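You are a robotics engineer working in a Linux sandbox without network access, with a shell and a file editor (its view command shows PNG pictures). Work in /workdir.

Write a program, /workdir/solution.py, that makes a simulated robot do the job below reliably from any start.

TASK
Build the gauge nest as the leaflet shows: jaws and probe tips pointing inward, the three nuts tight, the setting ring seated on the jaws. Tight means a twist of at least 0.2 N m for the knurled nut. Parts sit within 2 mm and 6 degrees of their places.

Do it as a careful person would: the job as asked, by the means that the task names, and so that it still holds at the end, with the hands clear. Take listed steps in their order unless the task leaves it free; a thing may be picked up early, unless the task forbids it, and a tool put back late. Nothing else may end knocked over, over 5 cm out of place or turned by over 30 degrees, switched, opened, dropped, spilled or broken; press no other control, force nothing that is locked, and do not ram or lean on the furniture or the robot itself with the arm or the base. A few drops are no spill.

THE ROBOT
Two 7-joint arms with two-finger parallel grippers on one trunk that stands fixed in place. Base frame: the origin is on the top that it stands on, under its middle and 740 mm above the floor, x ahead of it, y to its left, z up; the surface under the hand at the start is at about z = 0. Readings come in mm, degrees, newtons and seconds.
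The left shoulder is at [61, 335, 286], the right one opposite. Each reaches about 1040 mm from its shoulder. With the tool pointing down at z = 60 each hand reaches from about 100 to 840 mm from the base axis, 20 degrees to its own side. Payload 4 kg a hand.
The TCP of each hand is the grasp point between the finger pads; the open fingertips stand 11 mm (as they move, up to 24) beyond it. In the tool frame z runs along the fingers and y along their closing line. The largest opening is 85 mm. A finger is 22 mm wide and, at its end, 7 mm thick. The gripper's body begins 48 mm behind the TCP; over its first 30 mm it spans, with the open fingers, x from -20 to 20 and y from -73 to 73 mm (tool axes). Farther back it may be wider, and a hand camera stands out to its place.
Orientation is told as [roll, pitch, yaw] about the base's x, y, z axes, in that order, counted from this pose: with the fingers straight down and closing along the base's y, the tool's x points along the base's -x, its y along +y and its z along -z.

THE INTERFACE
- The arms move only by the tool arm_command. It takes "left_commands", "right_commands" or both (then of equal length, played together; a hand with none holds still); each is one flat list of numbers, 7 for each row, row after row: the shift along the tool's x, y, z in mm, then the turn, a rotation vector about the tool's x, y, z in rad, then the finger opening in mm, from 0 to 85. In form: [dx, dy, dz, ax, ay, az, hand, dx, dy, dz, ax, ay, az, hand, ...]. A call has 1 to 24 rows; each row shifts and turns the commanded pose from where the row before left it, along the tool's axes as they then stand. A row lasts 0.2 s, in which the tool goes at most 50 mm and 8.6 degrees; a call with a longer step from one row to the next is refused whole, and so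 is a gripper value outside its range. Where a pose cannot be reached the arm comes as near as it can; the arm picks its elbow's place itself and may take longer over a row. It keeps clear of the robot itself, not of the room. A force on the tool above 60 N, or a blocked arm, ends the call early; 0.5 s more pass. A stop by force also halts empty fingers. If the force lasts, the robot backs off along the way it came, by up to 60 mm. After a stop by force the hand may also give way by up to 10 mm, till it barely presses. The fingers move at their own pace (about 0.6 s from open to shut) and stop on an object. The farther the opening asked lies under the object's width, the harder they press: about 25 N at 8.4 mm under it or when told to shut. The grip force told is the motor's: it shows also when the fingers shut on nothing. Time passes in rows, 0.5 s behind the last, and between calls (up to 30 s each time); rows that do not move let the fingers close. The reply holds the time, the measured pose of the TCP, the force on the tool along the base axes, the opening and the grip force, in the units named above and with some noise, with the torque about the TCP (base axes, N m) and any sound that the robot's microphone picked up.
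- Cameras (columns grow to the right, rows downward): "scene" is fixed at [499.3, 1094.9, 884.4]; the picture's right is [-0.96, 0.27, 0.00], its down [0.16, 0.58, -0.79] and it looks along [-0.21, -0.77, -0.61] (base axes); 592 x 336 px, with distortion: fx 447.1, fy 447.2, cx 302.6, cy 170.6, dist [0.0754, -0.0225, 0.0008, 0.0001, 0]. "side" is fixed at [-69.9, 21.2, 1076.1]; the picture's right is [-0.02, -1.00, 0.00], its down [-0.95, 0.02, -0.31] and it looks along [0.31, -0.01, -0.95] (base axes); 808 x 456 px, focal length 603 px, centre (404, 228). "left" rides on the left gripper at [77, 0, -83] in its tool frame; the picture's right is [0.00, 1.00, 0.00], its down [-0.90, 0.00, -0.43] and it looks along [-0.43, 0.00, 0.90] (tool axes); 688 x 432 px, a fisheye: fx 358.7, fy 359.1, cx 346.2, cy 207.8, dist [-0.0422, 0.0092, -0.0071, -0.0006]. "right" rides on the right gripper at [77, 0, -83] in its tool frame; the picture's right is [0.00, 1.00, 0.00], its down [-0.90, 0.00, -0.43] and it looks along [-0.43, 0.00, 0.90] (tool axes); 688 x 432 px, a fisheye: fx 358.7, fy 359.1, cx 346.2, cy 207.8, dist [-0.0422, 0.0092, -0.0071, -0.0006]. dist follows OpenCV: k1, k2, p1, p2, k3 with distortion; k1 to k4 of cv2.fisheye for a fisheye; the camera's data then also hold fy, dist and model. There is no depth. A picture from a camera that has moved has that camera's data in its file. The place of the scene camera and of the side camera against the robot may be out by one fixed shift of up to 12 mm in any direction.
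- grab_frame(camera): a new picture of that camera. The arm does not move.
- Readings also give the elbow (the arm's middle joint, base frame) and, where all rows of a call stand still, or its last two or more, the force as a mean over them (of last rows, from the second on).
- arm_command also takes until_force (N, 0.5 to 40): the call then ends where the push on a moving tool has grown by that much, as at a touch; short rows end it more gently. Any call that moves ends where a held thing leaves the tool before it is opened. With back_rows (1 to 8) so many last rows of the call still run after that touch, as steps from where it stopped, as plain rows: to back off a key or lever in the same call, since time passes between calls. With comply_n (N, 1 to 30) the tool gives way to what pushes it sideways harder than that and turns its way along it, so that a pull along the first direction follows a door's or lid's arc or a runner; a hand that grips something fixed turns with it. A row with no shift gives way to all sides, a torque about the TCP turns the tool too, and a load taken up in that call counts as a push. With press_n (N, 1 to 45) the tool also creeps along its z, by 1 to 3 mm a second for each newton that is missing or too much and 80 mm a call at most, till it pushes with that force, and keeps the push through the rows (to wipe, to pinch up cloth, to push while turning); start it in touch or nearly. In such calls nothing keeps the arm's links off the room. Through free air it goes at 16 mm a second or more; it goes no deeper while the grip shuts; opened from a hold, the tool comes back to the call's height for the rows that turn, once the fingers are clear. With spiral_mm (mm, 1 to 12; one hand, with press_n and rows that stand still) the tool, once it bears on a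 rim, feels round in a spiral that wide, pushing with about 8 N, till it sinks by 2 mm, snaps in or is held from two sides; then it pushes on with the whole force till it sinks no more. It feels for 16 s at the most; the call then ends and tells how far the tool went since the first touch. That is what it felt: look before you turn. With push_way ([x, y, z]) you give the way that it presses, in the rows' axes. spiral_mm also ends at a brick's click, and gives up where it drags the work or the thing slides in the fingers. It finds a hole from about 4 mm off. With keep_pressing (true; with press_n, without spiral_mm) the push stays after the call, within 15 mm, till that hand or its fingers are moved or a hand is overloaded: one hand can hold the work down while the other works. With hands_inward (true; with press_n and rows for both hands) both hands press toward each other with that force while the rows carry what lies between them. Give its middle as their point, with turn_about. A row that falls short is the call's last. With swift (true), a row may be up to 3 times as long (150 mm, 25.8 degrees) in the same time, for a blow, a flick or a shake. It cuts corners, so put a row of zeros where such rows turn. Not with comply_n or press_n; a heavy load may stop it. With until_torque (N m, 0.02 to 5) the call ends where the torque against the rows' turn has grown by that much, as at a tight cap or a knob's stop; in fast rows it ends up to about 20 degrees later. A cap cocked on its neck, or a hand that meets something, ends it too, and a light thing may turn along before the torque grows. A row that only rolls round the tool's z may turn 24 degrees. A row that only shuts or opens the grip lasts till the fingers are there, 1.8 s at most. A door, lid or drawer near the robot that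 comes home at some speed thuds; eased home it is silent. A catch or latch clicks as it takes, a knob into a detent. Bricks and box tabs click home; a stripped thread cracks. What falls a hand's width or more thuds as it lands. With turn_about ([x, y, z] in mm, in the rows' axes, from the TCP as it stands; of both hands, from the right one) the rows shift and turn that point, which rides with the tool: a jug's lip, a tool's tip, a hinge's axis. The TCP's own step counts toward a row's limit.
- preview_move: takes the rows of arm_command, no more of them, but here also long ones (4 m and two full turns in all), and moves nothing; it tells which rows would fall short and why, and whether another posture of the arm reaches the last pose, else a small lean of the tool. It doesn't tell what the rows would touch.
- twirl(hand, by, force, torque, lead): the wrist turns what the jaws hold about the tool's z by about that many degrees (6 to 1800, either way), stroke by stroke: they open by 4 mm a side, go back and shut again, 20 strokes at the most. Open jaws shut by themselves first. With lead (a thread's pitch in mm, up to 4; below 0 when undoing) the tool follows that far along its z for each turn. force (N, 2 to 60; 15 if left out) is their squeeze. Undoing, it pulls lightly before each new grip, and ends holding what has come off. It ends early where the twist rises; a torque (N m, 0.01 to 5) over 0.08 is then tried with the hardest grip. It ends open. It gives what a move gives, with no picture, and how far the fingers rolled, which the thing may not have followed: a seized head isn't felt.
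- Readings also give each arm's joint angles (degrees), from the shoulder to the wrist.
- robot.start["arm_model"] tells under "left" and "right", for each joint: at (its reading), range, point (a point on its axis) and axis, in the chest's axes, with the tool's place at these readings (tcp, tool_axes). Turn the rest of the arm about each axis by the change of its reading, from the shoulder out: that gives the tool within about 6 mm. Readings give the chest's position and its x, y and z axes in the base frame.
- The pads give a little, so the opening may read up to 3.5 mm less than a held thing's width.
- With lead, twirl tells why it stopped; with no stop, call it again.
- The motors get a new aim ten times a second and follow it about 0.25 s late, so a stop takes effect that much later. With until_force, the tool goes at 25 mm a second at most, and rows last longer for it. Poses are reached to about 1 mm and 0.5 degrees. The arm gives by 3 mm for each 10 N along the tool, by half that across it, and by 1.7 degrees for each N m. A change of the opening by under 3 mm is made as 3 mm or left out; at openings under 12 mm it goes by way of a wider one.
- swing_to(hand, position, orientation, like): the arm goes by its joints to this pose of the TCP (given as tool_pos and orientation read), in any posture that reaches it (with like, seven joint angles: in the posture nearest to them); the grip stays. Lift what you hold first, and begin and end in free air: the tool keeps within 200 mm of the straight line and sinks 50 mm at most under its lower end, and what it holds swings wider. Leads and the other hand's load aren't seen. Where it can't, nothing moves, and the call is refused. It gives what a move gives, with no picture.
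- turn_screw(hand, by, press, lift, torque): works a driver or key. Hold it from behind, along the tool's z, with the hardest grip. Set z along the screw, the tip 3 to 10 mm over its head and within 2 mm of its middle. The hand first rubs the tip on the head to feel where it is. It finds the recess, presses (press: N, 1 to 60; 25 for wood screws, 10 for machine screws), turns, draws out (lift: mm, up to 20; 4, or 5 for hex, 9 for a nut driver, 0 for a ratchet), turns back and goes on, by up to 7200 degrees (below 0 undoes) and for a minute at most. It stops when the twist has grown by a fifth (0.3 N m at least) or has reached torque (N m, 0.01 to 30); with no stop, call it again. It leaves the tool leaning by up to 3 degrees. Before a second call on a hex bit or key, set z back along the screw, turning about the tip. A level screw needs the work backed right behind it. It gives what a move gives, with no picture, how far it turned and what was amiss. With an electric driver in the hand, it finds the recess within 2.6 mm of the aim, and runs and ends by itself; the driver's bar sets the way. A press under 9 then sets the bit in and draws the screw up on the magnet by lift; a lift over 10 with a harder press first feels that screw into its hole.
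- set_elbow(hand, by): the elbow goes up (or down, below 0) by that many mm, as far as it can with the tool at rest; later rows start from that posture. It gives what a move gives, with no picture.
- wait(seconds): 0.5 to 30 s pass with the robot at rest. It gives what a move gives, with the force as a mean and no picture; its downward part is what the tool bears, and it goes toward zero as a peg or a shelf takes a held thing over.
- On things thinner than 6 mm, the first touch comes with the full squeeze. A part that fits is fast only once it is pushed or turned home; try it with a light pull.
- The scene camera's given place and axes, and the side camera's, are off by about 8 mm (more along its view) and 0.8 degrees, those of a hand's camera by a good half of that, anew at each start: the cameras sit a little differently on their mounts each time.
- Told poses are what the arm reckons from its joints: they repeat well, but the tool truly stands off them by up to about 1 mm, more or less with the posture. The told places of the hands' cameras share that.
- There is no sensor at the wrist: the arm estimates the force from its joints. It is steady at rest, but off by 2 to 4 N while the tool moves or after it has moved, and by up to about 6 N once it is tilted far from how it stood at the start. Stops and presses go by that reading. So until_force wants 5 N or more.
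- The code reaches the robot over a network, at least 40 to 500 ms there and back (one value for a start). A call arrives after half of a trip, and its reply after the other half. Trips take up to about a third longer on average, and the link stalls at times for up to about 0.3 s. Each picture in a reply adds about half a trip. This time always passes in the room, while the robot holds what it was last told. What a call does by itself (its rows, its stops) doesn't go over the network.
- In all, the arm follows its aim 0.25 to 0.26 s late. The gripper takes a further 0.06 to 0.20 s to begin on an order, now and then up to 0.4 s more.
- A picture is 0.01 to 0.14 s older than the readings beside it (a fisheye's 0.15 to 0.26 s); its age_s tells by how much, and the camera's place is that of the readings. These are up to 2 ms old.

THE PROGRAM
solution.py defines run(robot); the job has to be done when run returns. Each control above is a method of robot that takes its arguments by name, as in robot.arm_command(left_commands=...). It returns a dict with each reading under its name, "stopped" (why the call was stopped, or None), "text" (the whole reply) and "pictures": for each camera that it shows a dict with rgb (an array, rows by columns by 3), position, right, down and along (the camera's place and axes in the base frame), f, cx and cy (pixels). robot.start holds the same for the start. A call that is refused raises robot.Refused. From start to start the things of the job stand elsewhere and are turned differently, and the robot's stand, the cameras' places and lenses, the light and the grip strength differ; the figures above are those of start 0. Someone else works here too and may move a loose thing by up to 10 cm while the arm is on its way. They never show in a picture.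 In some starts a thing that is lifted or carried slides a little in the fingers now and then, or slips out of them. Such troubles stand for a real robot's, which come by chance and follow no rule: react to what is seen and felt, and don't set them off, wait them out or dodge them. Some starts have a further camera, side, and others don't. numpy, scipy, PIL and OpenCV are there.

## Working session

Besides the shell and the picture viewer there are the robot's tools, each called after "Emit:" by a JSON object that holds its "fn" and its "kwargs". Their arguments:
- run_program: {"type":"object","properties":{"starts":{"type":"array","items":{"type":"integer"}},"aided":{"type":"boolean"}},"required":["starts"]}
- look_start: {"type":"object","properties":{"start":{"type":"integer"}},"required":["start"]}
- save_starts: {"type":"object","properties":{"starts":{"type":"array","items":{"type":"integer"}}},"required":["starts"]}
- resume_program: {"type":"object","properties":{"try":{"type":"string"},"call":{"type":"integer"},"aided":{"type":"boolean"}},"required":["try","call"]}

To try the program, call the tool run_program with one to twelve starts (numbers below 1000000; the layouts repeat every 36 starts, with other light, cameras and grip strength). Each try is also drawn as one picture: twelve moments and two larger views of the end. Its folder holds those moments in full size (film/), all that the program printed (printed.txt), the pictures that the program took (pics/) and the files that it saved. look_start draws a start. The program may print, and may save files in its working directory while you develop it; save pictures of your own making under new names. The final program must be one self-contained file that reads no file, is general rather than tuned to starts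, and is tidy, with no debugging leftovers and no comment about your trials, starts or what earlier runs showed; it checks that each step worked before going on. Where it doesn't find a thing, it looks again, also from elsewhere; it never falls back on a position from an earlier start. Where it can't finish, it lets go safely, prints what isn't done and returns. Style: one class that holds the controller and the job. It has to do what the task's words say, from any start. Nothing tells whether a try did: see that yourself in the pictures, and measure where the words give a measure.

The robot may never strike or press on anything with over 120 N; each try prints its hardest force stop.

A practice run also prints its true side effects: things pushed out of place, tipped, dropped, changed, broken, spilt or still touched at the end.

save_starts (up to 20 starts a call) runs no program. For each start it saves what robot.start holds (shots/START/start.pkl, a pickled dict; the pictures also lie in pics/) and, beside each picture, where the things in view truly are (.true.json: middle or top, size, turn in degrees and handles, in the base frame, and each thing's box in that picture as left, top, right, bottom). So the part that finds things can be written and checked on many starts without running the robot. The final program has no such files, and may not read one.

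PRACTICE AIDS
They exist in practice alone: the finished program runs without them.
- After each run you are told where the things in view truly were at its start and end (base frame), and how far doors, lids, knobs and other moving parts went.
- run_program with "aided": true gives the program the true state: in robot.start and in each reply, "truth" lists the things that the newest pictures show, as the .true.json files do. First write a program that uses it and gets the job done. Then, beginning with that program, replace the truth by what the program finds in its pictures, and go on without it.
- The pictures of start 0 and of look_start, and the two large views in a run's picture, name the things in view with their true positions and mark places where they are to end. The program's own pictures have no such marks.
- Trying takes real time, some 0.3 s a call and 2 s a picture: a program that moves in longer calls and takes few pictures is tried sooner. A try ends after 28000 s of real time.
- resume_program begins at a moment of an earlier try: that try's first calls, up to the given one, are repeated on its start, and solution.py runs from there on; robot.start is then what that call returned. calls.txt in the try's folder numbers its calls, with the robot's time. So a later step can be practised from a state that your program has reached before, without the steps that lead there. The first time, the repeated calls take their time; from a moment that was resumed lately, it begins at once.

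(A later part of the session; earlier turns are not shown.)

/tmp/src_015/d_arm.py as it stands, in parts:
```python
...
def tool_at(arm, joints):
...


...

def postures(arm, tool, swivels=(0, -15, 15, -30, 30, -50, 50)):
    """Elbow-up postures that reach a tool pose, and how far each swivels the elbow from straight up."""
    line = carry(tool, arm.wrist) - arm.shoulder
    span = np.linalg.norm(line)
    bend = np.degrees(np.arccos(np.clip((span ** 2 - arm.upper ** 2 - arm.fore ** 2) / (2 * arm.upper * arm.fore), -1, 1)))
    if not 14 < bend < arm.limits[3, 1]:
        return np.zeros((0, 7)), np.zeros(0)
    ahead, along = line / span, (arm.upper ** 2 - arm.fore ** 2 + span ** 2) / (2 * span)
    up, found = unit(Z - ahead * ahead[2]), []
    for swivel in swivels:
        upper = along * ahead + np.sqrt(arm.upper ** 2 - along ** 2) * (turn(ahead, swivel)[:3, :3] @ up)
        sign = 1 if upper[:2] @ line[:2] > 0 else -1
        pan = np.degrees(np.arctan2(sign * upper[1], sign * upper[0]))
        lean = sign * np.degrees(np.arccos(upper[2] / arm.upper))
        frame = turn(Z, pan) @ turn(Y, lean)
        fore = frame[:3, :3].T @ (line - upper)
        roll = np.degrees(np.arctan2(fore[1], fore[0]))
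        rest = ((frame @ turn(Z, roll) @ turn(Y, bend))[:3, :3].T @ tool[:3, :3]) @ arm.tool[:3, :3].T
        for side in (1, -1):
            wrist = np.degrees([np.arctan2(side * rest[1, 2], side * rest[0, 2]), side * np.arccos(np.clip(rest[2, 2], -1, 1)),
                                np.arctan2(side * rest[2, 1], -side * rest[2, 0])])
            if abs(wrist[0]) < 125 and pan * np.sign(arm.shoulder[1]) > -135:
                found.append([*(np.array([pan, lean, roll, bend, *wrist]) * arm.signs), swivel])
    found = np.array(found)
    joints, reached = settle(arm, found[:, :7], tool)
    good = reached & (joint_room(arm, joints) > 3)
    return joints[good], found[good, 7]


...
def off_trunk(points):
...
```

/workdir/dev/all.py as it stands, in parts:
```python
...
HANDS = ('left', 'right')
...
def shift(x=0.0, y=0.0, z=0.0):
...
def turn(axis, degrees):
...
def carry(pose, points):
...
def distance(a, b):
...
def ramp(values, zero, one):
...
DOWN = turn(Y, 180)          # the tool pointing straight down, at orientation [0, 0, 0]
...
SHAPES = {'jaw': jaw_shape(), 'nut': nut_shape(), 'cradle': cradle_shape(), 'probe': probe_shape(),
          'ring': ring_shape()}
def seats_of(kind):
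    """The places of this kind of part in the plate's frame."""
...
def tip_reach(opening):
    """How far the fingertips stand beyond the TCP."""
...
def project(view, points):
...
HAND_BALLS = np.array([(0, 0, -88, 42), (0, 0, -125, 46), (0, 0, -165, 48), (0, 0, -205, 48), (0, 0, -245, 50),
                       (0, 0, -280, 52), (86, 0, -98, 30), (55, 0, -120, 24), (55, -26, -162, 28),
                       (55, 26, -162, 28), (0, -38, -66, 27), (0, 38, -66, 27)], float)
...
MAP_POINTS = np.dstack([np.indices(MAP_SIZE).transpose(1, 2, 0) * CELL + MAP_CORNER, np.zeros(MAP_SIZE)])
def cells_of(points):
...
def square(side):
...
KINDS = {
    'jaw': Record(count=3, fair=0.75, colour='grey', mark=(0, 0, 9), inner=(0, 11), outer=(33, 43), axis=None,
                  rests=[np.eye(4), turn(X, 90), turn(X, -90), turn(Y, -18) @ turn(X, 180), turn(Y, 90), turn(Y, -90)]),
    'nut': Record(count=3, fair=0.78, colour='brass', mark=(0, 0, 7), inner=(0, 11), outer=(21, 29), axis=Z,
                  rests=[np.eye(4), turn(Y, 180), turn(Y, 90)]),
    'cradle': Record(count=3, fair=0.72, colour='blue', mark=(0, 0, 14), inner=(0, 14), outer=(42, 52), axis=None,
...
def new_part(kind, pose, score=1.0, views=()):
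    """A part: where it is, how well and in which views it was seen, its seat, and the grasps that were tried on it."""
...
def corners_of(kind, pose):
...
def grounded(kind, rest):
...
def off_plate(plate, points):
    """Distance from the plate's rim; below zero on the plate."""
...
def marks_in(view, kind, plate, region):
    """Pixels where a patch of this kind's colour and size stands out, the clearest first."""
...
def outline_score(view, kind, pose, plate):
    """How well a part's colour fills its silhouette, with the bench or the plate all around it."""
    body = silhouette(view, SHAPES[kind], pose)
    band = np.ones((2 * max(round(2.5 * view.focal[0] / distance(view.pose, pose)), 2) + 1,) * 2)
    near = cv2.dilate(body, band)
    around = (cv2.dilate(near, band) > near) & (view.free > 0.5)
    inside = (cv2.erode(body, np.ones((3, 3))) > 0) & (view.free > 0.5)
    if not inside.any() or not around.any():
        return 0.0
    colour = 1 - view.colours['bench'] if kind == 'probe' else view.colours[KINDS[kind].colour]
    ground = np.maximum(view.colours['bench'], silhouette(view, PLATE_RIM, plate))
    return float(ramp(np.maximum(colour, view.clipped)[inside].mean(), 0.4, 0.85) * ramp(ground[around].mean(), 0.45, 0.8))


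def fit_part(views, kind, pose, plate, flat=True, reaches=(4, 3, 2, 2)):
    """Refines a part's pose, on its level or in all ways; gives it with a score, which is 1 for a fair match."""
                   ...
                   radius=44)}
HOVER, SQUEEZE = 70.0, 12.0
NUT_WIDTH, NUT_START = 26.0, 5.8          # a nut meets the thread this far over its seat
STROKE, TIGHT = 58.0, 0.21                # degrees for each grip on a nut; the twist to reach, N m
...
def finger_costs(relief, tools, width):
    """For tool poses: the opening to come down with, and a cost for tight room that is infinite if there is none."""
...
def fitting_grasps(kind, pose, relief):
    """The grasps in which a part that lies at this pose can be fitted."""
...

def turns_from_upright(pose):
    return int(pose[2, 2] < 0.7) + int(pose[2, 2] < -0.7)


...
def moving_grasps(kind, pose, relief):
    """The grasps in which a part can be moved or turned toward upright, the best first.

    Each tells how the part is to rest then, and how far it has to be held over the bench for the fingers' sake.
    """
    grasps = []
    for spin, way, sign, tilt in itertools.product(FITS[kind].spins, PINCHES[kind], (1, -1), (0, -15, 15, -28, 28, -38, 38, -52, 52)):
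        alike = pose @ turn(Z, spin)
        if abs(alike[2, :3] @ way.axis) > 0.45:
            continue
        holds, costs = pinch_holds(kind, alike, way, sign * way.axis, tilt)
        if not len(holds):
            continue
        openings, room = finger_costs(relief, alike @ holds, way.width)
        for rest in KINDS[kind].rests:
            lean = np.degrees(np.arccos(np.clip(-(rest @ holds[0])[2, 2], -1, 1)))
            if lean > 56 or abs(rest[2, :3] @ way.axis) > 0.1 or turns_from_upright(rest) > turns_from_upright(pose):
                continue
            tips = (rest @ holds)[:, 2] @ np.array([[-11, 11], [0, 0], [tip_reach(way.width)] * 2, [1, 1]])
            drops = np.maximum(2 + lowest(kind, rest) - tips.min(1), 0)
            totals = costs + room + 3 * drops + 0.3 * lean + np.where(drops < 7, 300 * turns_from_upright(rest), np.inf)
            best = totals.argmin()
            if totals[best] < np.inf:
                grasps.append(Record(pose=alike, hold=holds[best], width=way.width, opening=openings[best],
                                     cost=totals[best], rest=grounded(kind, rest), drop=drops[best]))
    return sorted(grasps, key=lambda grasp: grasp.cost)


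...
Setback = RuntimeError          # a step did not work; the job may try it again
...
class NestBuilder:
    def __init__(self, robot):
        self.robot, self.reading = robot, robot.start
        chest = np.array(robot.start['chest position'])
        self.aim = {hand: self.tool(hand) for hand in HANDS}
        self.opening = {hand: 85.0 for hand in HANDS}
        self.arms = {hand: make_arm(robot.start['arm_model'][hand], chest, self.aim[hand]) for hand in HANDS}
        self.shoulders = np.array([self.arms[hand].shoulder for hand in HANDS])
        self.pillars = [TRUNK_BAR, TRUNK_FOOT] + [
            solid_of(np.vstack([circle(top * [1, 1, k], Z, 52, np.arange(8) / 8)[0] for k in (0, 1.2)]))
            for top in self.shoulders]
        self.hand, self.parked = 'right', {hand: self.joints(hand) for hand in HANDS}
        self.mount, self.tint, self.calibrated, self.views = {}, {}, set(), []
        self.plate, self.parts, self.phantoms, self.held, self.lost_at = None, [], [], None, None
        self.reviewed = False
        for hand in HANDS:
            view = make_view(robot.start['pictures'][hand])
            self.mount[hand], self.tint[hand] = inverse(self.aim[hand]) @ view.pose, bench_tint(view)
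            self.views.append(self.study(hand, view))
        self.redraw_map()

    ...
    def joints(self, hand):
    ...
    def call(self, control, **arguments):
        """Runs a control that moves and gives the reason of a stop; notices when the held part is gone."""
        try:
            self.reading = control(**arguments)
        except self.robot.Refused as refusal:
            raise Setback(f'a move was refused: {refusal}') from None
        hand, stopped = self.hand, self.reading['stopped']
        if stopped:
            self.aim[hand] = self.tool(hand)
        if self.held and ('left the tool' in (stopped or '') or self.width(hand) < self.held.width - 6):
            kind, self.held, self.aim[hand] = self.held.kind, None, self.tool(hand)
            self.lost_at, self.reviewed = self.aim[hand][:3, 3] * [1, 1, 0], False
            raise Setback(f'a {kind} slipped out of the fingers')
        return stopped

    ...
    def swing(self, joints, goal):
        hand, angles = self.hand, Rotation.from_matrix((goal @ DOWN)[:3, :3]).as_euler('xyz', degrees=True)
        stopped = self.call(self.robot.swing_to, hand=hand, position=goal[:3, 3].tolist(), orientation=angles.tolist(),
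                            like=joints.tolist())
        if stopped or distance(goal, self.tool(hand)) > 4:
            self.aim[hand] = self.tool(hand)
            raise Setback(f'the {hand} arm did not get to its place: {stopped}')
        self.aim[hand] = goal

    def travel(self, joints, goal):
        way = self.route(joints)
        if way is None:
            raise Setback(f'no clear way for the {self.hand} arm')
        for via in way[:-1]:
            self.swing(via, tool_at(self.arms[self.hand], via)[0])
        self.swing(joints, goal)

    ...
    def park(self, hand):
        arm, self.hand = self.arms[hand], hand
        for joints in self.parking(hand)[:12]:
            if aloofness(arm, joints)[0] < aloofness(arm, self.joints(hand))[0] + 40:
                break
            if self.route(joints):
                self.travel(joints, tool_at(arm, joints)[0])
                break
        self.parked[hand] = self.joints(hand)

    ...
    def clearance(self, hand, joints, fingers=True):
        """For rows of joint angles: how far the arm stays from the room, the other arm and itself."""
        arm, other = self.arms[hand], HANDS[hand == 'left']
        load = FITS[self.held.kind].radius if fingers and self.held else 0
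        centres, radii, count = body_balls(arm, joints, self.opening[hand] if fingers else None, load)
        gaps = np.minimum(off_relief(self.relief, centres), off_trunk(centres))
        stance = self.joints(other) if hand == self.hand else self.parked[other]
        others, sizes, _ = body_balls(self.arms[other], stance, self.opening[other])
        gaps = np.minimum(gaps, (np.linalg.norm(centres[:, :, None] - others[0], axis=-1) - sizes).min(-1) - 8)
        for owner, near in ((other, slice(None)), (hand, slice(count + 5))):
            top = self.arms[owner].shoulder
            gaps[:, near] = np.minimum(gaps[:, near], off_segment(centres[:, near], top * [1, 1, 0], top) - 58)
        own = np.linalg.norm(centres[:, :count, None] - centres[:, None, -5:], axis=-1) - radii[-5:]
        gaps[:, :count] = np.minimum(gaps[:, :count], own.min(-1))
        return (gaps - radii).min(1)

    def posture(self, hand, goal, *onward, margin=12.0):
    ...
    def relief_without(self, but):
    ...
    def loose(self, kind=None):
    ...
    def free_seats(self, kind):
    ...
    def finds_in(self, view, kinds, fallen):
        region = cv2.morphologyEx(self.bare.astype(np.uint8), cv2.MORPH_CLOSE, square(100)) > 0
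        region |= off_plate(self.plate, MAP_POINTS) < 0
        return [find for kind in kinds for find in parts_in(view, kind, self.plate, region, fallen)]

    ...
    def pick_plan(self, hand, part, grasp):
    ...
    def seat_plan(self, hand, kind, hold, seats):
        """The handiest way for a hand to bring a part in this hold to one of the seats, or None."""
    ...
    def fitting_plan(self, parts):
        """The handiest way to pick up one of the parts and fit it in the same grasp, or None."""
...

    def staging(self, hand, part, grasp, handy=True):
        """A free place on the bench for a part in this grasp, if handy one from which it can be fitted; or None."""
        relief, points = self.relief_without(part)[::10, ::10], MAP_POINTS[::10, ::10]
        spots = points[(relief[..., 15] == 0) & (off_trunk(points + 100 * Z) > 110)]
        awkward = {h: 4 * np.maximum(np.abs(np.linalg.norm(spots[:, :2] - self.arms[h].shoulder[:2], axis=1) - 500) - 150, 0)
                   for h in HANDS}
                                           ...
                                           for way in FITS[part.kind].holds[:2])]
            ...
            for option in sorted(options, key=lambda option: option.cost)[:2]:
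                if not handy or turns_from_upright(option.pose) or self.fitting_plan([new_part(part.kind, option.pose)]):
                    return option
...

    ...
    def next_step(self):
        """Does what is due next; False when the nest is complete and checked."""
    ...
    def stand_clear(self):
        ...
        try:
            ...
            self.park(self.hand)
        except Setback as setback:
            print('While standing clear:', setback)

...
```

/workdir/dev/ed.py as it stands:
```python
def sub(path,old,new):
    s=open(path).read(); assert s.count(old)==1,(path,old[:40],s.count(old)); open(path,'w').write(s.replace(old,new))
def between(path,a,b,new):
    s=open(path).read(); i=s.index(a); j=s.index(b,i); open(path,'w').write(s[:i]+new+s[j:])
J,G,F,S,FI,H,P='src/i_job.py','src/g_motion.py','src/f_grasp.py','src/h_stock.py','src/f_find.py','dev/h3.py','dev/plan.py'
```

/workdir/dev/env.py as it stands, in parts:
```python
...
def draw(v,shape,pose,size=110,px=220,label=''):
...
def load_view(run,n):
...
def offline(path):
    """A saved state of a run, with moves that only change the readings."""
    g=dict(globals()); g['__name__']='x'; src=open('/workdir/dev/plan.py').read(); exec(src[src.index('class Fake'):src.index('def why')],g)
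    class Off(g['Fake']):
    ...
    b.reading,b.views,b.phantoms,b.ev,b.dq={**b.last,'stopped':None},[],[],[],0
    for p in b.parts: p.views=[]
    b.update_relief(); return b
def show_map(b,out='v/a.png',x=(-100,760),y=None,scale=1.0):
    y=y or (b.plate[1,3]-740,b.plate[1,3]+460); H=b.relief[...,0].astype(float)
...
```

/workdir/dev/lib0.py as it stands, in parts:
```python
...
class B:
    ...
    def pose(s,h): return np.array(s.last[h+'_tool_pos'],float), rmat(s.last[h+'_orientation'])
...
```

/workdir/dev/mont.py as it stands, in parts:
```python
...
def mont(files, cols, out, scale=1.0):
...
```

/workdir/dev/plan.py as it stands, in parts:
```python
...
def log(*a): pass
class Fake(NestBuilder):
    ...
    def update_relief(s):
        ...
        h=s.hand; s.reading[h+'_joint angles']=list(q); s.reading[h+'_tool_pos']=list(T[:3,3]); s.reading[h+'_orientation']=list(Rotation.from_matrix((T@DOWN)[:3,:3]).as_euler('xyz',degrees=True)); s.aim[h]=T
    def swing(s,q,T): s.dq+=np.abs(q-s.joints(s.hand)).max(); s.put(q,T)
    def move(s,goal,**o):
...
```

```bash
cd /workdir && cat > dev/q.py <<'E'
exec(open('/workdir/dev/env.py').read())
import glob,re
L=open('runs/021_start13/log.txt').read().split('\n'); k=[i for i,l in enumerate(L) if 'slipped' in l][0]
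print('\n'.join(l[:110] for l in L[k-3:k+9]))
n0=int(L[k][1:].split()[0]); N=sorted(n for n in (int(f.split('/')[-1][:-4]) for f in glob.glob('runs/021_start13/vw/*')) if n>n0)[:4]
b=offline(f'021_start13/st/{n0}.pz'); ims=[]
P=shift(429,-532)@turn(Z,178)
region = cv2.morphologyEx(b.bare.astype(np.uint8), cv2.MORPH_CLOSE, square(100)) > 0
for n in N:
    v=load_view('021_start13',n); Q,s=fit_part([v],'cradle',P,b.plate)
    px=project(v,carry(P,(0,0,14)))
    print(n,round(s,2),round(outline_score(v,'cradle',Q,b.plate),2),px.round(),marks_in(v,'cradle',b.plate,region).round().tolist(),marks_in(v,'cradle',b.plate,region|True).round().tolist()[:4])
    ims.append(draw(v,SHAPES['cradle'],Q,size=160,px=240))
mont(ims,4,'v/a.png')
E
python3 dev/q.py
```

```text
[209 328s]  refine cradle [ 0.3 -0.4  0.   0.   0.   0.3] 1.02
[213 334s]  lifted F [ 2. -2. -1.] Mz 0.04 w 46.0 err [-0.2 -0.4 -0.6] 
[214 336s]    TEXT stopped (right hand): the held thing left the tool; the commanded pose []
[214 336s] SETBACK a cradle slipped out of the fingers
[217 338s] inspect right [ 432. -430.    0.] 270 -> [ 433. -425.  166.]
[220 346s] inspect right [ 432. -430.    0.] 270 -> [ 435. -434.  167.]
[220 346s]  sits cradle None
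[220 346s]  sits cradle None
[220 346s]  sits cradle None
[220 346s]  refine cradle [0. 0. 0. 0. 0. 0.] 0.38 [ 0.   0.  -1.  35.2]
[224 359s] inspect right [ 432. -430.    0.] 400 -> [ 467. -409.  291.]
[224 359s]  sits cradle None
217 0.0 0.0 [342. 274.] [[142.0, 188.0]] [[341.0, 284.0], [142.0, 188.0]]
220 0.14 0.3 [473.  99.] [[483.0, 109.0], [136.0, 141.0]] [[483.0, 109.0], [136.0, 141.0]]
224 0.11 0.32 [267. 107.] [[260.0, 112.0], [408.0, 29.0], [393.0, 302.0]] [[260.0, 112.0], [408.0, 29.0], [393.0, 302.0]]
227 0.11 0.21 [255. 160.] [[251.0, 164.0], [331.0, 10.0], [448.0, 233.0]] [[251.0, 164.0], [331.0, 10.0], [448.0, 233.0], [576.0, 255.0]]
```

View /workdir/v/a.png

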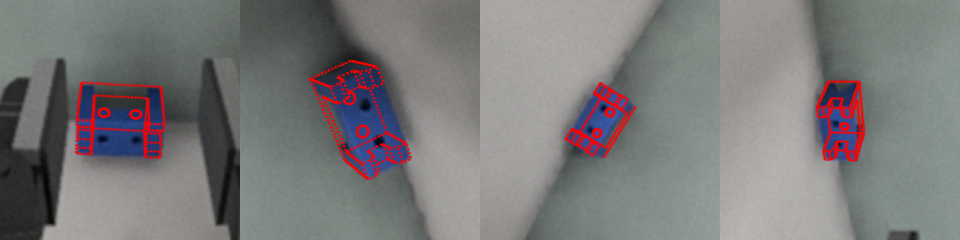

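```bash
cd /workdir && python3 - <<'E'
exec(open('dev/ed.py').read())
sub('src/d_arm.py',"swivels=(0, -15, 15, -30, 30, -50, 50)","swivels=(0, -15, 15, -30, 30, -50, 50, -72, 72)")
sub(F,"(1, -1), (0, -15, 15, -28, 28, -38, 38, -52, 52)):","(1, -1), TILTS):")
sub(F,"HOVER, SQUEEZE = 70.0, 12.0\n","TILTS = (0, -8, 8, -16, 16, -27, 27, -36, 36, -45, 45, -54, 54, -63, 63)\nHOVER, SQUEEZE = 70.0, 12.0\n")
sub(F,"if lean > 56 or","if lean > 65 or")
sub(G,'''        try:
            self.reading = control(**arguments)
        except self.robot.Refused as refusal:
            raise Setback(f'a move was refused: {refusal}') from None
''','''        self.reading = control(**arguments)
''')
between(G,"    def swing(","        if stopped or distance(goal",'''    def swing(self, joints, goal=None, splits=2):
        """Goes to a posture by the joints, in shorter swings if the robot refuses the whole one."""
        hand = self.hand
        goal = tool_at(self.arms[hand], joints)[0] if goal is None else goal
        angles = Rotation.from_matrix((goal @ DOWN)[:3, :3]).as_euler('xyz', degrees=True)
        try:
            stopped = self.call(self.robot.swing_to, hand=hand, position=goal[:3, 3].tolist(), orientation=angles.tolist(),
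                                like=joints.tolist())
        except self.robot.Refused:
            if not splits:
                self.refused[hand].append(joints)
                raise Setback(f'the robot finds no way for the {hand} arm') from None
            self.swing((self.joints(hand) + joints) / 2, splits=splits - 1)
            return self.swing(joints, goal, splits - 1)
''')
sub(G,"self.swing(via, tool_at(self.arms[self.hand], via)[0])","self.swing(via)")
sub(G,"    def travel(self, joints, goal):","    def travel(self, joints, goal=None):")
sub(G,"self.travel(joints, tool_at(arm, joints)[0])","self.travel(joints)")
sub(G,"        self.reviewed = False\n        for hand in HANDS:","        self.reviewed, self.refused = False, {hand: [] for hand in HANDS}\n        for hand in HANDS:")
sub(G,"        return (gaps - radii).min(1)\n","""        barred = [np.abs(np.atleast_2d(joints) - refused).max(1) - 10 for refused in self.refused[hand]]
        return np.min([(gaps - radii).min(1), *(3 * gap for gap in barred)], axis=0)
""")
sub(G,"how far the arm stays from the room, the other arm and itself.","how far the arm stays from the room, the other arm, itself and refused postures.")
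sub(J,"            except Setback as setback:\n                print('Setback:', setback)","            except (Setback, self.robot.Refused) as setback:\n                print('Setback:', setback)")
sub(J,"        except Setback as setback:\n            print('While","        except (Setback, self.robot.Refused) as setback:\n            print('While")
sub(FI,"ramp(ground[around].mean(), 0.45, 0.8)","ramp(ground[around].mean(), 0.2, 0.5)")
sub(FI,"with the bench or the plate all around it","with the bench or the plate around it")
sub(S,"""        region = cv2.morphologyEx(self.bare.astype(np.uint8), cv2.MORPH_CLOSE, square(100)) > 0
        region |= off_plate(self.plate, MAP_POINTS) < 0
""","""        region = cv2.morphologyEx(self.bare.astype(np.uint8), cv2.MORPH_CLOSE, square(100))
        region = (cv2.dilate(region, square(40 * fallen)) > 0) | (off_plate(self.plate, MAP_POINTS) < 0)
""")
sub(P,"    def swing(s,q,T): s.dq+=","    def swing(s,q,T=None):\n        if T is None: T=tool_at(s.arms[s.hand],q)[0]\n        s.dq+=")
sub('dev/env.py',"    for p in b.parts: p.views=[]\n","    for p in b.parts: p.views=[]\n    b.refused={h:[] for h in HANDS}; b.robot=Record(Refused=KeyError)\n")
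E
cat > dev/turn.py <<'E'
ARGS=__import__('sys').argv[1:]; __name__='x'; exec(open('/workdir/dev/plan.py').read())
import copy
def trial(i,kind,r,seed):
    rng=np.random.default_rng(seed); f=Fake(i); order=list(KINDS)
    for k in order[:order.index(kind)+1]:
        for n,p in enumerate([p for p in f.parts if p.kind==k]):
            if k!=kind or n: p.seat=n; p.pose=f.plate@seats_of(k)[n]; p.tight=k=='nut'
    p=f.loose(kind)[0]; f.reviewed=True; R=f.relief_without(p); home=p.pose[:3,3].copy()
    while True:
        xy=home+rng.random()*(f.plate[:3,3]-home)+rng.normal(0,40,3); xy[2]=0
        P=shift(*xy)@turn(Z,rng.random()*360)@grounded(kind,KINDS[kind].rests[r]); H=R[cells_of(corners_of(kind,P))][:,1]; Hm=R[cells_of(xy)][5]
        if H.max()==H.min()==Hm and Hm in(0,12) and off_trunk(xy+[0,0,30])>70 and min(np.hypot(*(xy-s)[:2]) for s in f.shoulders)>130: break
    p.pose=shift(z=Hm)@P; f.update_relief(); t=time.process_time(); ok=False
    try:
        for _ in range(6):
            f.next_step()
            if not f.free_seats(kind): ok=True; break
    except Setback as e: f.ev.append(f'<{e}>')
    return ok,f'{i} {kind} r{r} {xy[:2].round()} z{Hm} {time.process_time()-t:.0f}s '+' '.join(f.ev).replace('mv ','')
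if ARGS:
    part,of,n=map(int,ARGS[:3]); jobs=[(k,r,s) for k in KINDS for r in range(len(KINDS[k].rests)) for s in range(n) if len(ARGS)<4 or k in ARGS[3:]]
    for j,(k,r,s) in list(enumerate(jobs))[part::of]:
        ok,txt=trial((7*j+3)%36,k,r,j); print('OK ' if ok else 'BAD',j,txt[:170],flush=True)
E
cat > dev/turn.sh <<'E'
export OMP_NUM_THREADS=1 OPENBLAS_NUM_THREADS=1; cd /workdir
(python3 dev/turn.py 0 2 "$@" > /tmp/a.txt 2>&1 & python3 dev/turn.py 1 2 "$@" > /tmp/b.txt 2>&1; wait); cat /tmp/a.txt /tmp/b.txt | sort -k2n > /tmp/turn.txt; grep -c ^OK /tmp/turn.txt
E
time bash dev/turn.sh 2; cut -c1-150 /tmp/turn.txt
```

```text
25
OK  0 3 jaw r0 [ 271. -240.] z12 1s j[t7 w49 c61 u0] j
OK  1 10 jaw r0 [437. 337.] z0 1s Lj
OK  2 17 jaw r1 [302. 353.] z0 1s Lj[t54 w49 c123 u0] Lj
OK  3 24 jaw r1 [-45. 203.] z0 6s j[t7 w49 c368 u1] j[t26 w49 c90 u0] j
OK  4 31 jaw r2 [ 342. -216.] z12 2s j[t26 w49 c99 u0] j
BAD 5 2 jaw r2 [ 260. -339.] z12 1s p[t0 w14 c35 u0] <no way to grasp a jaw>
OK  6 9 jaw r3 [ 201. -100.] z0 2s j[t8 w22 c373 u1] Lj[t26 w22 c89 u0] Lj
OK  7 16 jaw r3 [ 350. -243.] z12 3s j[t36 w22 c426 u1] j[t26 w22 c73 u0] j
OK  8 23 jaw r4 [229. 313.] z0 3s j[t0 w22 c356 u1] j[t26 w22 c90 u0] j
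BAD 9 30 jaw r4 [295. 240.] z12 3s j[t26 w22 c86 u0] <no clear way for the right arm>
BAD 10 1 jaw r5 [510. 418.] z0 12s Lj[t26 w22 c382 u1] !short Lj[t0 w22 c327 u1] Lj[t0 w22 c314 u1] Lj[t0 w22 c314 u1] Lj[t0 w22 c314 u1] Lj[t0 w22 c3
OK  11 8 jaw r5 [395.  30.] z0 2s j[t26 w22 c98 u0] j
OK  12 15 nut r0 [ 146. -513.] z0 3s n[t7 w26 c66 u0] n
OK  13 22 nut r0 [239.  60.] z0 0s n
BAD 14 29 nut r1 [ 276. -369.] z0 6s n[t26 w26 c418 u1] n[t0 w26 c353 u1] n[t0 w26 c314 u1] n[t0 w26 c314 u1] n[t0 w26 c314 u1] n[t0 w26 c314 u1]
OK  15 0 nut r1 [350.  21.] z12 3s n[t54 w26 c395 u1] Ln[t26 w26 c87 u0] Ln
OK  16 7 nut r2 [ 423. -656.] z0 3s n[t14 w26 c335 u1] n[t26 w26 c69 u0] n
OK  17 14 nut r2 [ 374. -216.] z0 4s n[t14 w26 c409 u1] n[t26 w26 c90 u0] n
OK  18 21 cradle r0 [336.   8.] z0 0s c
OK  19 28 cradle r0 [ 408. -140.] z0 0s c
BAD 20 35 cradle r1 [ 340. -457.] z0 16s c[t0 w46 c341 u1] c[t0 w46 c322 u1] c[t0 w46 c322 u1] c[t0 w46 c322 u1] c[t0 w46 c322 u1] c[t0 w46 c322 u1]
OK  21 6 cradle r1 [429. -58.] z0 2s c[t26 w46 c98 u0] c
OK  22 13 cradle r2 [378. 157.] z12 8s p[t0 w14 c56 u0] c[t26 w24 c366 u1] Lc[t26 w24 c105 u0] Lc
OK  23 20 cradle r2 [ 204. -372.] z0 4s c[t26 w24 c380 u1] c[t26 w24 c101 u0] c
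OK  24 27 cradle r3 [ 431. -404.] z0 1s c[t26 w24 c84 u0] c
OK  25 34 cradle r3 [354. -32.] z0 1s c[t27 w24 c68 u0] c
OK  26 5 probe r0 [236.  22.] z0 0s p
OK  27 12 probe r0 [ 373. -172.] z0 1s p[t0 w69 c66 u0] p
OK  28 19 ring r0 [ 238. -363.] z0 0s Lr
OK  29 26 ring r0 [221. -13.] z0 0s r
real	1m5.058s
user	1m37.939s
sys	0m1.017s
```

```bash
cd /workdir && python3 - <<'E'
exec(open('dev/ed.py').read())
between(F,"        openings, room = finger_costs(relief, alike @ holds, way.width)","            best = totals.argmin()",'''        openings, room = finger_costs(relief, alike @ holds, way.width)
        room[~hand_is_over_bench(alike @ holds)] = np.inf
        for rest in KINDS[kind].rests:
            lean = np.degrees(np.arccos(np.clip(-(rest @ holds[0])[2, 2], -1, 1)))
            if lean > 65 or abs(rest[2, :3] @ way.axis) > 0.1 or turns_from_upright(rest) > turns_from_upright(pose):
                continue
            tools = grounded(kind, rest) @ holds
            drops = np.maximum(2 - (tools[:, 2] @ [[-11, 11], [0, 0], [tip_reach(way.width)] * 2, [1, 1]]).min(1), 0)
            totals = costs + room + 3 * drops + 0.3 * lean + 300 * turns_from_upright(rest)
            totals[(drops > 7) | ~hand_is_over_bench(tools)] = np.inf
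''')
sub(F,"def turns_from_upright(pose):",'''def hand_is_over_bench(tools):
    """Which tool poses keep the gripper's body and its camera well off the bench."""
    return (tools[:, 2, :3] @ HAND_BALLS[:, :3].T + tools[:, 2, 3:] - HAND_BALLS[:, 3]).min(1) > 13


def turns_from_upright(pose):''')
sub(J,"if not handy or turns_from_upright(option.pose) or self.fitting_plan([new_part(part.kind, option.pose)]):","if not handy or self.is_handy(new_part(part.kind, option.pose), part):")
sub(J,"    def staging(self, hand",'''    def is_handy(self, part, was):
        """Whether a part that was another could be fitted from where it lies, or else be turned toward upright."""
        turns, relief = turns_from_upright(part.pose), self.relief_without(was)
        grasps = moving_grasps(part.kind, part.pose, relief) if turns else fitting_grasps(part.kind, part.pose, relief)
        return any(self.pick_plan(hand, part, grasp) and
                   (turns or self.seat_plan(hand, part.kind, grasp.hold, self.free_seats(part.kind)))
                   for grasp in grasps if turns_from_upright(grasp.rest) < max(turns, 1) for hand in HANDS)

    def staging(self, hand''')
sub(J,"if handy one from which it can be fitted; or None.","if handy one where the job can go on with it; or None.")
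sub(J,'"""Whether a part that was another could be fitted from where it lies, or else be turned toward upright."""','"""Whether a part, once moved from where it was, could be fitted, or else be turned toward upright."""')
E
time bash dev/turn.sh 8; grep BAD /tmp/turn.txt | cut -c1-150; grep -c . /tmp/turn.txt; awk '{print $9}' /tmp/turn.txt | grep -o '^[0-9]*s' | sort -n | tail -3
```

```text
108
BAD 9 30 jaw r1 [295. 240.] z12 3s j[t26 w49 c386 u1] j[t26 w49 c88 u0] <no clear way for the right arm>
BAD 21 6 jaw r2 [400. 130.] z12 2s j[t27 w49 c126 u0] <no clear way for the right arm>
BAD 25 34 jaw r3 [464. 303.] z0 0s <no way to grasp a jaw>
BAD 26 5 jaw r3 [225. 344.] z0 2s j[t26 w22 c359 u1] j[t26 w22 c76 u0] <no clear way for the right arm>
BAD 29 26 jaw r3 [358. 356.] z0 4s Lj[t26 w22 c372 u1] Lj[t26 w22 c74 u0] <no clear way for the left arm>
BAD 39 24 jaw r4 [183.  79.] z12 1s j[t26 w22 c95 u0] <no clear way for the right arm>
BAD 57 6 nut r1 [ 134. -141.] z0 4s n[t26 w26 c410 u1] <no clear way for the right arm>
BAD 58 13 nut r1 [ 429. -269.] z0 7s p[t0 w14 c56 u0] n[t26 w26 c395 u1] <no clear way for the right arm>
BAD 67 4 nut r2 [ 387. -757.] z0 0s <no way to grasp a nut>
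BAD 91 28 cradle r2 [ 410. -260.] z0 5s c[t27 w46 c381 u1] c[t26 w46 c104 u0] <no clear way for the right arm>
BAD 94 13 cradle r2 [420. -57.] z0 6s p[t0 w14 c56 u0] c[t26 w24 c360 u1] <no clear way for the right arm>
BAD 100 19 cradle r3 [ 205. -193.] z12 5s c[t36 w24 c418 u1] c[t26 w24 c90 u0] <no clear way for the right arm>
120
4s
4s
6s
real	2m25.487s
user	4m15.042s
sys	0m4.281s
```

```bash
cd /workdir && ls && wc -l src/*.py && cat dev/mode.txt && cat src/g_motion.py
```

```text
dev
pics
runs
shots
solution.py
src
start0
v
   77 src/a_head.py
   61 src/b_shape0.py
  141 src/b_shape1.py
  170 src/c_vision.py
  139 src/d_arm.py
   66 src/e_room.py
  263 src/f_find.py
  144 src/f_grasp.py
  309 src/g_motion.py
  165 src/h_stock.py
  347 src/i_job.py
 1882 total
fast


# ---------------------------------------------------------------- the controller and the job

Setback = RuntimeError          # a step did not work; the job may try it again
STILL = np.zeros(6)             # a row that does not move


class NestBuilder:
    def __init__(self, robot):
        self.robot, self.reading = robot, robot.start
        chest = np.array(robot.start['chest position'])
        self.aim = {hand: self.tool(hand) for hand in HANDS}
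        self.opening = {hand: 85.0 for hand in HANDS}
        self.arms = {hand: make_arm(robot.start['arm_model'][hand], chest, self.aim[hand]) for hand in HANDS}
        self.shoulders = np.array([self.arms[hand].shoulder for hand in HANDS])
        self.pillars = [TRUNK_BAR, TRUNK_FOOT] + [
            solid_of(np.vstack([circle(top * [1, 1, k], Z, 52, np.arange(8) / 8)[0] for k in (0, 1.2)]))
            for top in self.shoulders]
        self.hand, self.parked = 'right', {hand: self.joints(hand) for hand in HANDS}
        self.mount, self.tint, self.calibrated, self.views = {}, {}, set(), []
        self.plate, self.parts, self.phantoms, self.held, self.lost_at = None, [], [], None, None
        self.reviewed, self.refused = False, {hand: [] for hand in HANDS}
        for hand in HANDS:
            view = make_view(robot.start['pictures'][hand])
            self.mount[hand], self.tint[hand] = inverse(self.aim[hand]) @ view.pose, bench_tint(view)
            self.views.append(self.study(hand, view))
        self.redraw_map()

    # ---- readings

    def tool(self, hand):
        pose = shift(*self.reading[hand + '_tool_pos'])
        pose[:3, :3] = Rotation.from_euler('xyz', self.reading[hand + '_orientation'], degrees=True).as_matrix()
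        return pose @ DOWN

    def joints(self, hand):
        return np.array(self.reading[hand + '_joint angles'])

    def width(self, hand):
        return self.reading[hand + '_grip_width']

    def call(self, control, **arguments):
        """Runs a control that moves and gives the reason of a stop; notices when the held part is gone."""
        self.reading = control(**arguments)
        hand, stopped = self.hand, self.reading['stopped']
        if stopped:
            self.aim[hand] = self.tool(hand)
        if self.held and ('left the tool' in (stopped or '') or self.width(hand) < self.held.width - 6):
            kind, self.held, self.aim[hand] = self.held.kind, None, self.tool(hand)
            self.lost_at, self.reviewed = self.aim[hand][:3, 3] * [1, 1, 0], False
            raise Setback(f'a {kind} slipped out of the fingers')
        return stopped

    # ---- moving the hand that is in use

    def send(self, steps, openings=None, **options):
        openings = openings or [self.opening[self.hand]] * len(steps)
        rows = [float(number) for step, opening in zip(steps, openings) for number in (*step, opening)]
        return self.call(self.robot.arm_command, **{self.hand + '_commands': rows}, **options)

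    def move(self, goal, step=20.0, twist=6.0, **options):
        """Moves the tool along a straight line; gives the reason if it was stopped on the way."""
        start = self.aim[self.hand]
        line, spin = goal[:3, 3] - start[:3, 3], rotation_between(start, goal)
        count = int(np.ceil(max(np.linalg.norm(line) / step, np.linalg.norm(spin) / twist, 1)))
        steps = [[*((start @ turn(spin, k / count))[:3, :3].T @ line / count), *np.radians(spin / count)]
                 for k in range(count)]
        for first in range(0, count, 24):
            if stopped := self.send(steps[first:first + 24], **options):
                return stopped
        self.aim[self.hand] = goal if distance(goal, self.tool(self.hand)) < 4 else self.tool(self.hand)
        return None

    def lift(self, height):
        self.move(shift(z=height) @ self.aim[self.hand])

    def grip(self, opening):
        self.opening[self.hand] = float(np.clip(opening, 0, 85))
        self.send([STILL])

    def swing(self, joints, goal=None, splits=2):
        """Goes to a posture by the joints, in shorter swings if the robot refuses the whole one."""
        hand = self.hand
        goal = tool_at(self.arms[hand], joints)[0] if goal is None else goal
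        angles = Rotation.from_matrix((goal @ DOWN)[:3, :3]).as_euler('xyz', degrees=True)
        try:
            stopped = self.call(self.robot.swing_to, hand=hand, position=goal[:3, 3].tolist(), orientation=angles.tolist(),
                                like=joints.tolist())
        except self.robot.Refused:
            if not splits:
                self.refused[hand].append(joints)
                raise Setback(f'the robot finds no way for the {hand} arm') from None
            self.swing((self.joints(hand) + joints) / 2, splits=splits - 1)
            return self.swing(joints, goal, splits - 1)
        if stopped or distance(goal, self.tool(hand)) > 4:
            self.aim[hand] = self.tool(hand)
            raise Setback(f'the {hand} arm did not get to its place: {stopped}')
        self.aim[hand] = goal

    def travel(self, joints, goal=None):
        way = self.route(joints)
        if way is None:
            raise Setback(f'no clear way for the {self.hand} arm')
        for via in way[:-1]:
            self.swing(via)
        self.swing(joints, goal)

    def parking(self, hand):
        """Clear postures out on the arm's own side, those that leave the other arm the most room first."""
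        arm, side = self.arms[hand], 1 if hand == 'left' else -1
        joints = np.vstack([postures(arm, shift(*arm.shoulder[:2], 320) @ turn(Z, side * pan) @ shift(out) @ DOWN, (0, -15, 15))[0]
                            for pan in range(0, 81, 10) for out in (290, 360, 430)])
        joints = joints[self.clearance(hand, joints, False) > 22]
        return joints[np.argsort(-aloofness(arm, joints))]

    def park(self, hand):
        arm, self.hand = self.arms[hand], hand
        for joints in self.parking(hand)[:12]:
            if aloofness(arm, joints)[0] < aloofness(arm, self.joints(hand))[0] + 40:
                break
            if self.route(joints):
                self.travel(joints)
                break
        self.parked[hand] = self.joints(hand)

    def use(self, hand):
        """Takes the other arm out of the way and gets this one ready."""
        self.park(HANDS[hand == 'left'])
        self.hand = hand
        if self.calibrated and hand not in self.calibrated and not self.calibrate():
            raise Setback(f'the {hand} camera does not make out the plate')

    # ---- planning motions

    def clearance(self, hand, joints, fingers=True):
        """For rows of joint angles: how far the arm stays from the room, the other arm, itself and refused postures."""
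        arm, other = self.arms[hand], HANDS[hand == 'left']
        load = FITS[self.held.kind].radius if fingers and self.held else 0
        centres, radii, count = body_balls(arm, joints, self.opening[hand] if fingers else None, load)
        gaps = np.minimum(off_relief(self.relief, centres), off_trunk(centres))
        stance = self.joints(other) if hand == self.hand else self.parked[other]
        others, sizes, _ = body_balls(self.arms[other], stance, self.opening[other])
        gaps = np.minimum(gaps, (np.linalg.norm(centres[:, :, None] - others[0], axis=-1) - sizes).min(-1) - 8)
        for owner, near in ((other, slice(None)), (hand, slice(count + 5))):
            top = self.arms[owner].shoulder
            gaps[:, near] = np.minimum(gaps[:, near], off_segment(centres[:, near], top * [1, 1, 0], top) - 58)
        own = np.linalg.norm(centres[:, :count, None] - centres[:, None, -5:], axis=-1) - radii[-5:]
        gaps[:, :count] = np.minimum(gaps[:, :count], own.min(-1))
        barred = [np.abs(np.atleast_2d(joints) - refused).max(1) - 10 for refused in self.refused[hand]]
        return np.min([(gaps - radii).min(1), *(3 * gap for gap in barred)], axis=0)

    def posture(self, hand, goal, *onward, margin=12.0):
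        """The handiest clear posture for a tool pose, from which the tool can go on to further poses; or None."""
        arm = self.arms[hand]
        joints, swivels = postures(arm, goal)
        if not len(joints):
            return None
        gaps, room, later = self.clearance(hand, joints, not onward), joint_room(arm, joints), joints
        for pose in onward:
            later, reached = settle(arm, later, pose, 6)
            gaps = np.where(reached, np.minimum(gaps, self.clearance(hand, later, False)), 0)
            room = np.minimum(room, joint_room(arm, later))
        costs = (np.abs(swivels) + np.maximum(45 - gaps, 0) + np.maximum(25 - room, 0)
                 + 0.1 * np.abs(joints - self.joints(hand)).sum(1) + np.where((gaps < margin) | (room < 3), np.inf, 0))
        best = costs.argmin()
        return Record(joints=joints[best], cost=costs[best]) if costs[best] < np.inf else None

    def sweep_is_clear(self, a, b, margin):
        joints = a + np.linspace(0, 1, 3 + int(np.abs(b - a).max() / 2.5))[:, None] * (b - a)
        path = tool_at(self.arms[self.hand], joints)[:, :3, 3]
        if off_segment(path, path[0], path[-1] + 1e-3).max() > 150 or path[:, 2].min() < path[[0, -1], 2].min() - 30:
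            return False
        gaps = self.clearance(self.hand, joints)
        return gaps.min() >= min(margin, gaps[0] - 2, gaps[-1] - 2)

    def route(self, goal, margin=22.0):
        """Postures that lead to the goal posture by clear swings, or None."""
        arm, start = self.arms[self.hand], self.joints(self.hand)
        if self.sweep_is_clear(start, goal, margin):
            return [goal]
        detours = itertools.product(np.linspace(0, 1, 5), (0, 40, 100, 200, 320), (0, 0.3, -0.3), (0, 0.14, -0.14))
        shares, lifts, pulls, sides = np.array(list(detours)).T
        seeds = start + shares[:, None] * (goal - start)
        tools = tool_at(arm, seeds)
        tools[:, 2, 3] = np.interp(shares, (0, 1), tools[[0, -1], 2, 3]) + lifts
        inward = (arm.shoulder - tools[:, :3, 3]) * [1, 1, 0]
        tools[:, :3, 3] += pulls[:, None] * inward + sides[:, None] * np.cross(Z, inward)
        vias, reached = settle(arm, seeds, tools, 8)
        vias = vias[reached & (joint_room(arm, vias) > 3)]
        nodes = np.vstack([start, vias[self.clearance(self.hand, vias) >= margin], goal])
        costs = 25 + np.linalg.norm((nodes[:, None] - nodes) * [1, 1, 1, 1, 0.5, 0.5, 0.2], axis=-1)
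        queue, done = [(0.0, 0.0, (0,))], set()
        while queue:
            _, cost, way = heapq.heappop(queue)
            here = way[-1]
            if here in done or (here and not self.sweep_is_clear(nodes[way[-2]], nodes[here], margin)):
                continue
            if here == len(nodes) - 1:
                return list(nodes[list(way[1:])])
            done.add(here)
            for there in set(range(len(nodes))) - done:
                spent = cost + costs[here, there]
                heapq.heappush(queue, (spent + costs[there, -1] * (there < len(nodes) - 1), spent, way + (there,)))
        return None

    # ---- looking

    def study(self, hand, view):
        view.hand, view.tool = hand, self.tool(hand)
        view.pose = view.tool @ self.mount[hand]
        view.screens = moved_solids(view.tool, finger_screens(self.width(hand))) + self.pillars
        view.colours, view.free = colours_of(view, self.tint[hand]), open_pixels(view)
        return view

    def look(self):
        self.send([STILL])
        return self.study(self.hand, make_view(self.robot.grab_frame(camera=self.hand)['pictures'][self.hand]))

    def screened(self, view, but=None):
        """The view with the parts on and near the plate among the things that hide."""
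        near = [part for part in self.parts if part is not but and off_plate(self.plate, part.pose[:3, 3]) < 60]
        solids = [solid for part in near for solid in moved_solids(part.pose, SHAPES[part.kind].solids)]
        return Record(**{**vars(view), 'screens': view.screens + solids})

    def inspect(self, point, reach, unlike=(), aside=0.0):
        """Goes to look at a point, if it can from another side than the given views; None if it cannot go."""
        options, mount = [], self.mount[self.hand]
        for yaw, pitch, share in itertools.product(range(0, 360, 30), (0, 17, -15), (1.0, 0.8)):
            tool = turn(Z, yaw) @ turn(Y, pitch) @ DOWN
            tool[:3, 3] = point - carry(tool @ mount, share * reach * unit(np.array([aside, -0.15, 1])))
            if hidden(point[None] + 5 * Z, (tool @ mount)[:3, 3], self.pillars)[0]:
                continue
            if found := self.posture(self.hand, tool, margin=25):
                alike = sum(max(0, 100 - angle_between(view.tool, tool)) for view in unlike)
                options.append((found.cost + 0.5 * abs(pitch) + 100 * (1 - share) + 2 * alike, found.joints, tool))
        for _, joints, tool in sorted(options, key=lambda option: option[0])[:5]:
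            if self.route(joints):
                self.travel(joints, tool)
                view = self.look()
                self.chart([view])
                return view
        return None

    def calibrate(self):
        """Finds the camera's true place on the hand, and the first time the plate's pose, from three sides."""
        hand, views = self.hand, []
        for reach, aside in ((350, 0.4), (260, 0.0), (350, -0.4)):
            views += filter(None, [self.inspect(self.plate[:3, 3], reach, views, aside)])
        if not any(angle_between(a.tool, b.tool) > 70 for a, b in itertools.combinations(views, 2)):
            return False
        sights = [self.screened(view) for view in views]

        def fit(shape, mount, pose, reaches):
            def unpack(x):
                return mount @ nudge(x[:6]), shift(*x[6:8]) @ pose @ turn(Z, x[8])

            def scene(x):
                camera, place = unpack(x)
                for view in sights:
                    view.pose = view.tool @ camera
                return [(view, shape, place) for view in sights]
            x, support = fit_edges(scene, (5, 5, 10, 0.8, 0.8, 0.8, 15, 15, 3), reaches)
            scene(x)
            return *unpack(x), support

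        mount, plate, _ = fit(PLATE_RIM, self.mount[hand], self.plate, (22, 16, 12, 8, 5, 3))
        if not self.calibrated:
            plate = max((plate @ turn(Z, yaw) for yaw in np.arange(0, 360, 1.5)),
                        key=lambda pose: sum(edge_support(view, PLATE, pose) for view in sights[:2]))
        mount, plate, support = fit(PLATE, mount, plate, (5, 4, 3, 2, 2))
        if support > 0.6:
            self.mount[hand], self.plate = mount, self.plate if self.calibrated else plate
            self.calibrated.add(hand)
            self.views += views
            self.redraw_map()
        return support > 0.6

    def sight_plate(self, view):
        """The plate's pose as this close view shows it, which takes out the arm's own error here."""
        view = self.screened(view)
        x, support = fit_edges(lambda x: [(view, PLATE, self.plate @ nudge(x))], (1, 1, 0.4, 0.15, 0.15, 0.4), (4, 3, 2, 2))
        return self.plate @ nudge(x) if support > 0.4 else self.plate

    # ---- the map

    def chart(self, views):
        for view in views:
            seen, bare = seen_on_map(view)
            self.seen |= seen
            self.bare |= bare
        self.update_relief()

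    def redraw_map(self):
        """Draws the map anew from the kept views, with the cameras as they are known now."""
        self.seen, self.bare = np.zeros(MAP_SIZE, bool), np.zeros(MAP_SIZE, bool)
        for view in self.views:
            view.pose = view.tool @ self.mount[view.hand]
        self.chart(self.views)

    def update_relief(self):
        plate = heights_of([] if self.plate is None else [(PLATE, self.plate)])
        clear = np.any([self.bare, cv2.dilate(plate, square(24)) > 0, *map(shade_of, self.parts)], axis=0)
        self.fixtures = np.maximum(plate, unknown_heights(clear, bench_extent(self.bare, self.shoulders)))
        self.relief = self.relief_without(None)

    def relief_without(self, but):
        parts = [(SHAPES[part.kind], part.pose) for part in self.parts if part is not but]
        return relief_of(np.maximum(self.fixtures, heights_of(parts)))
```

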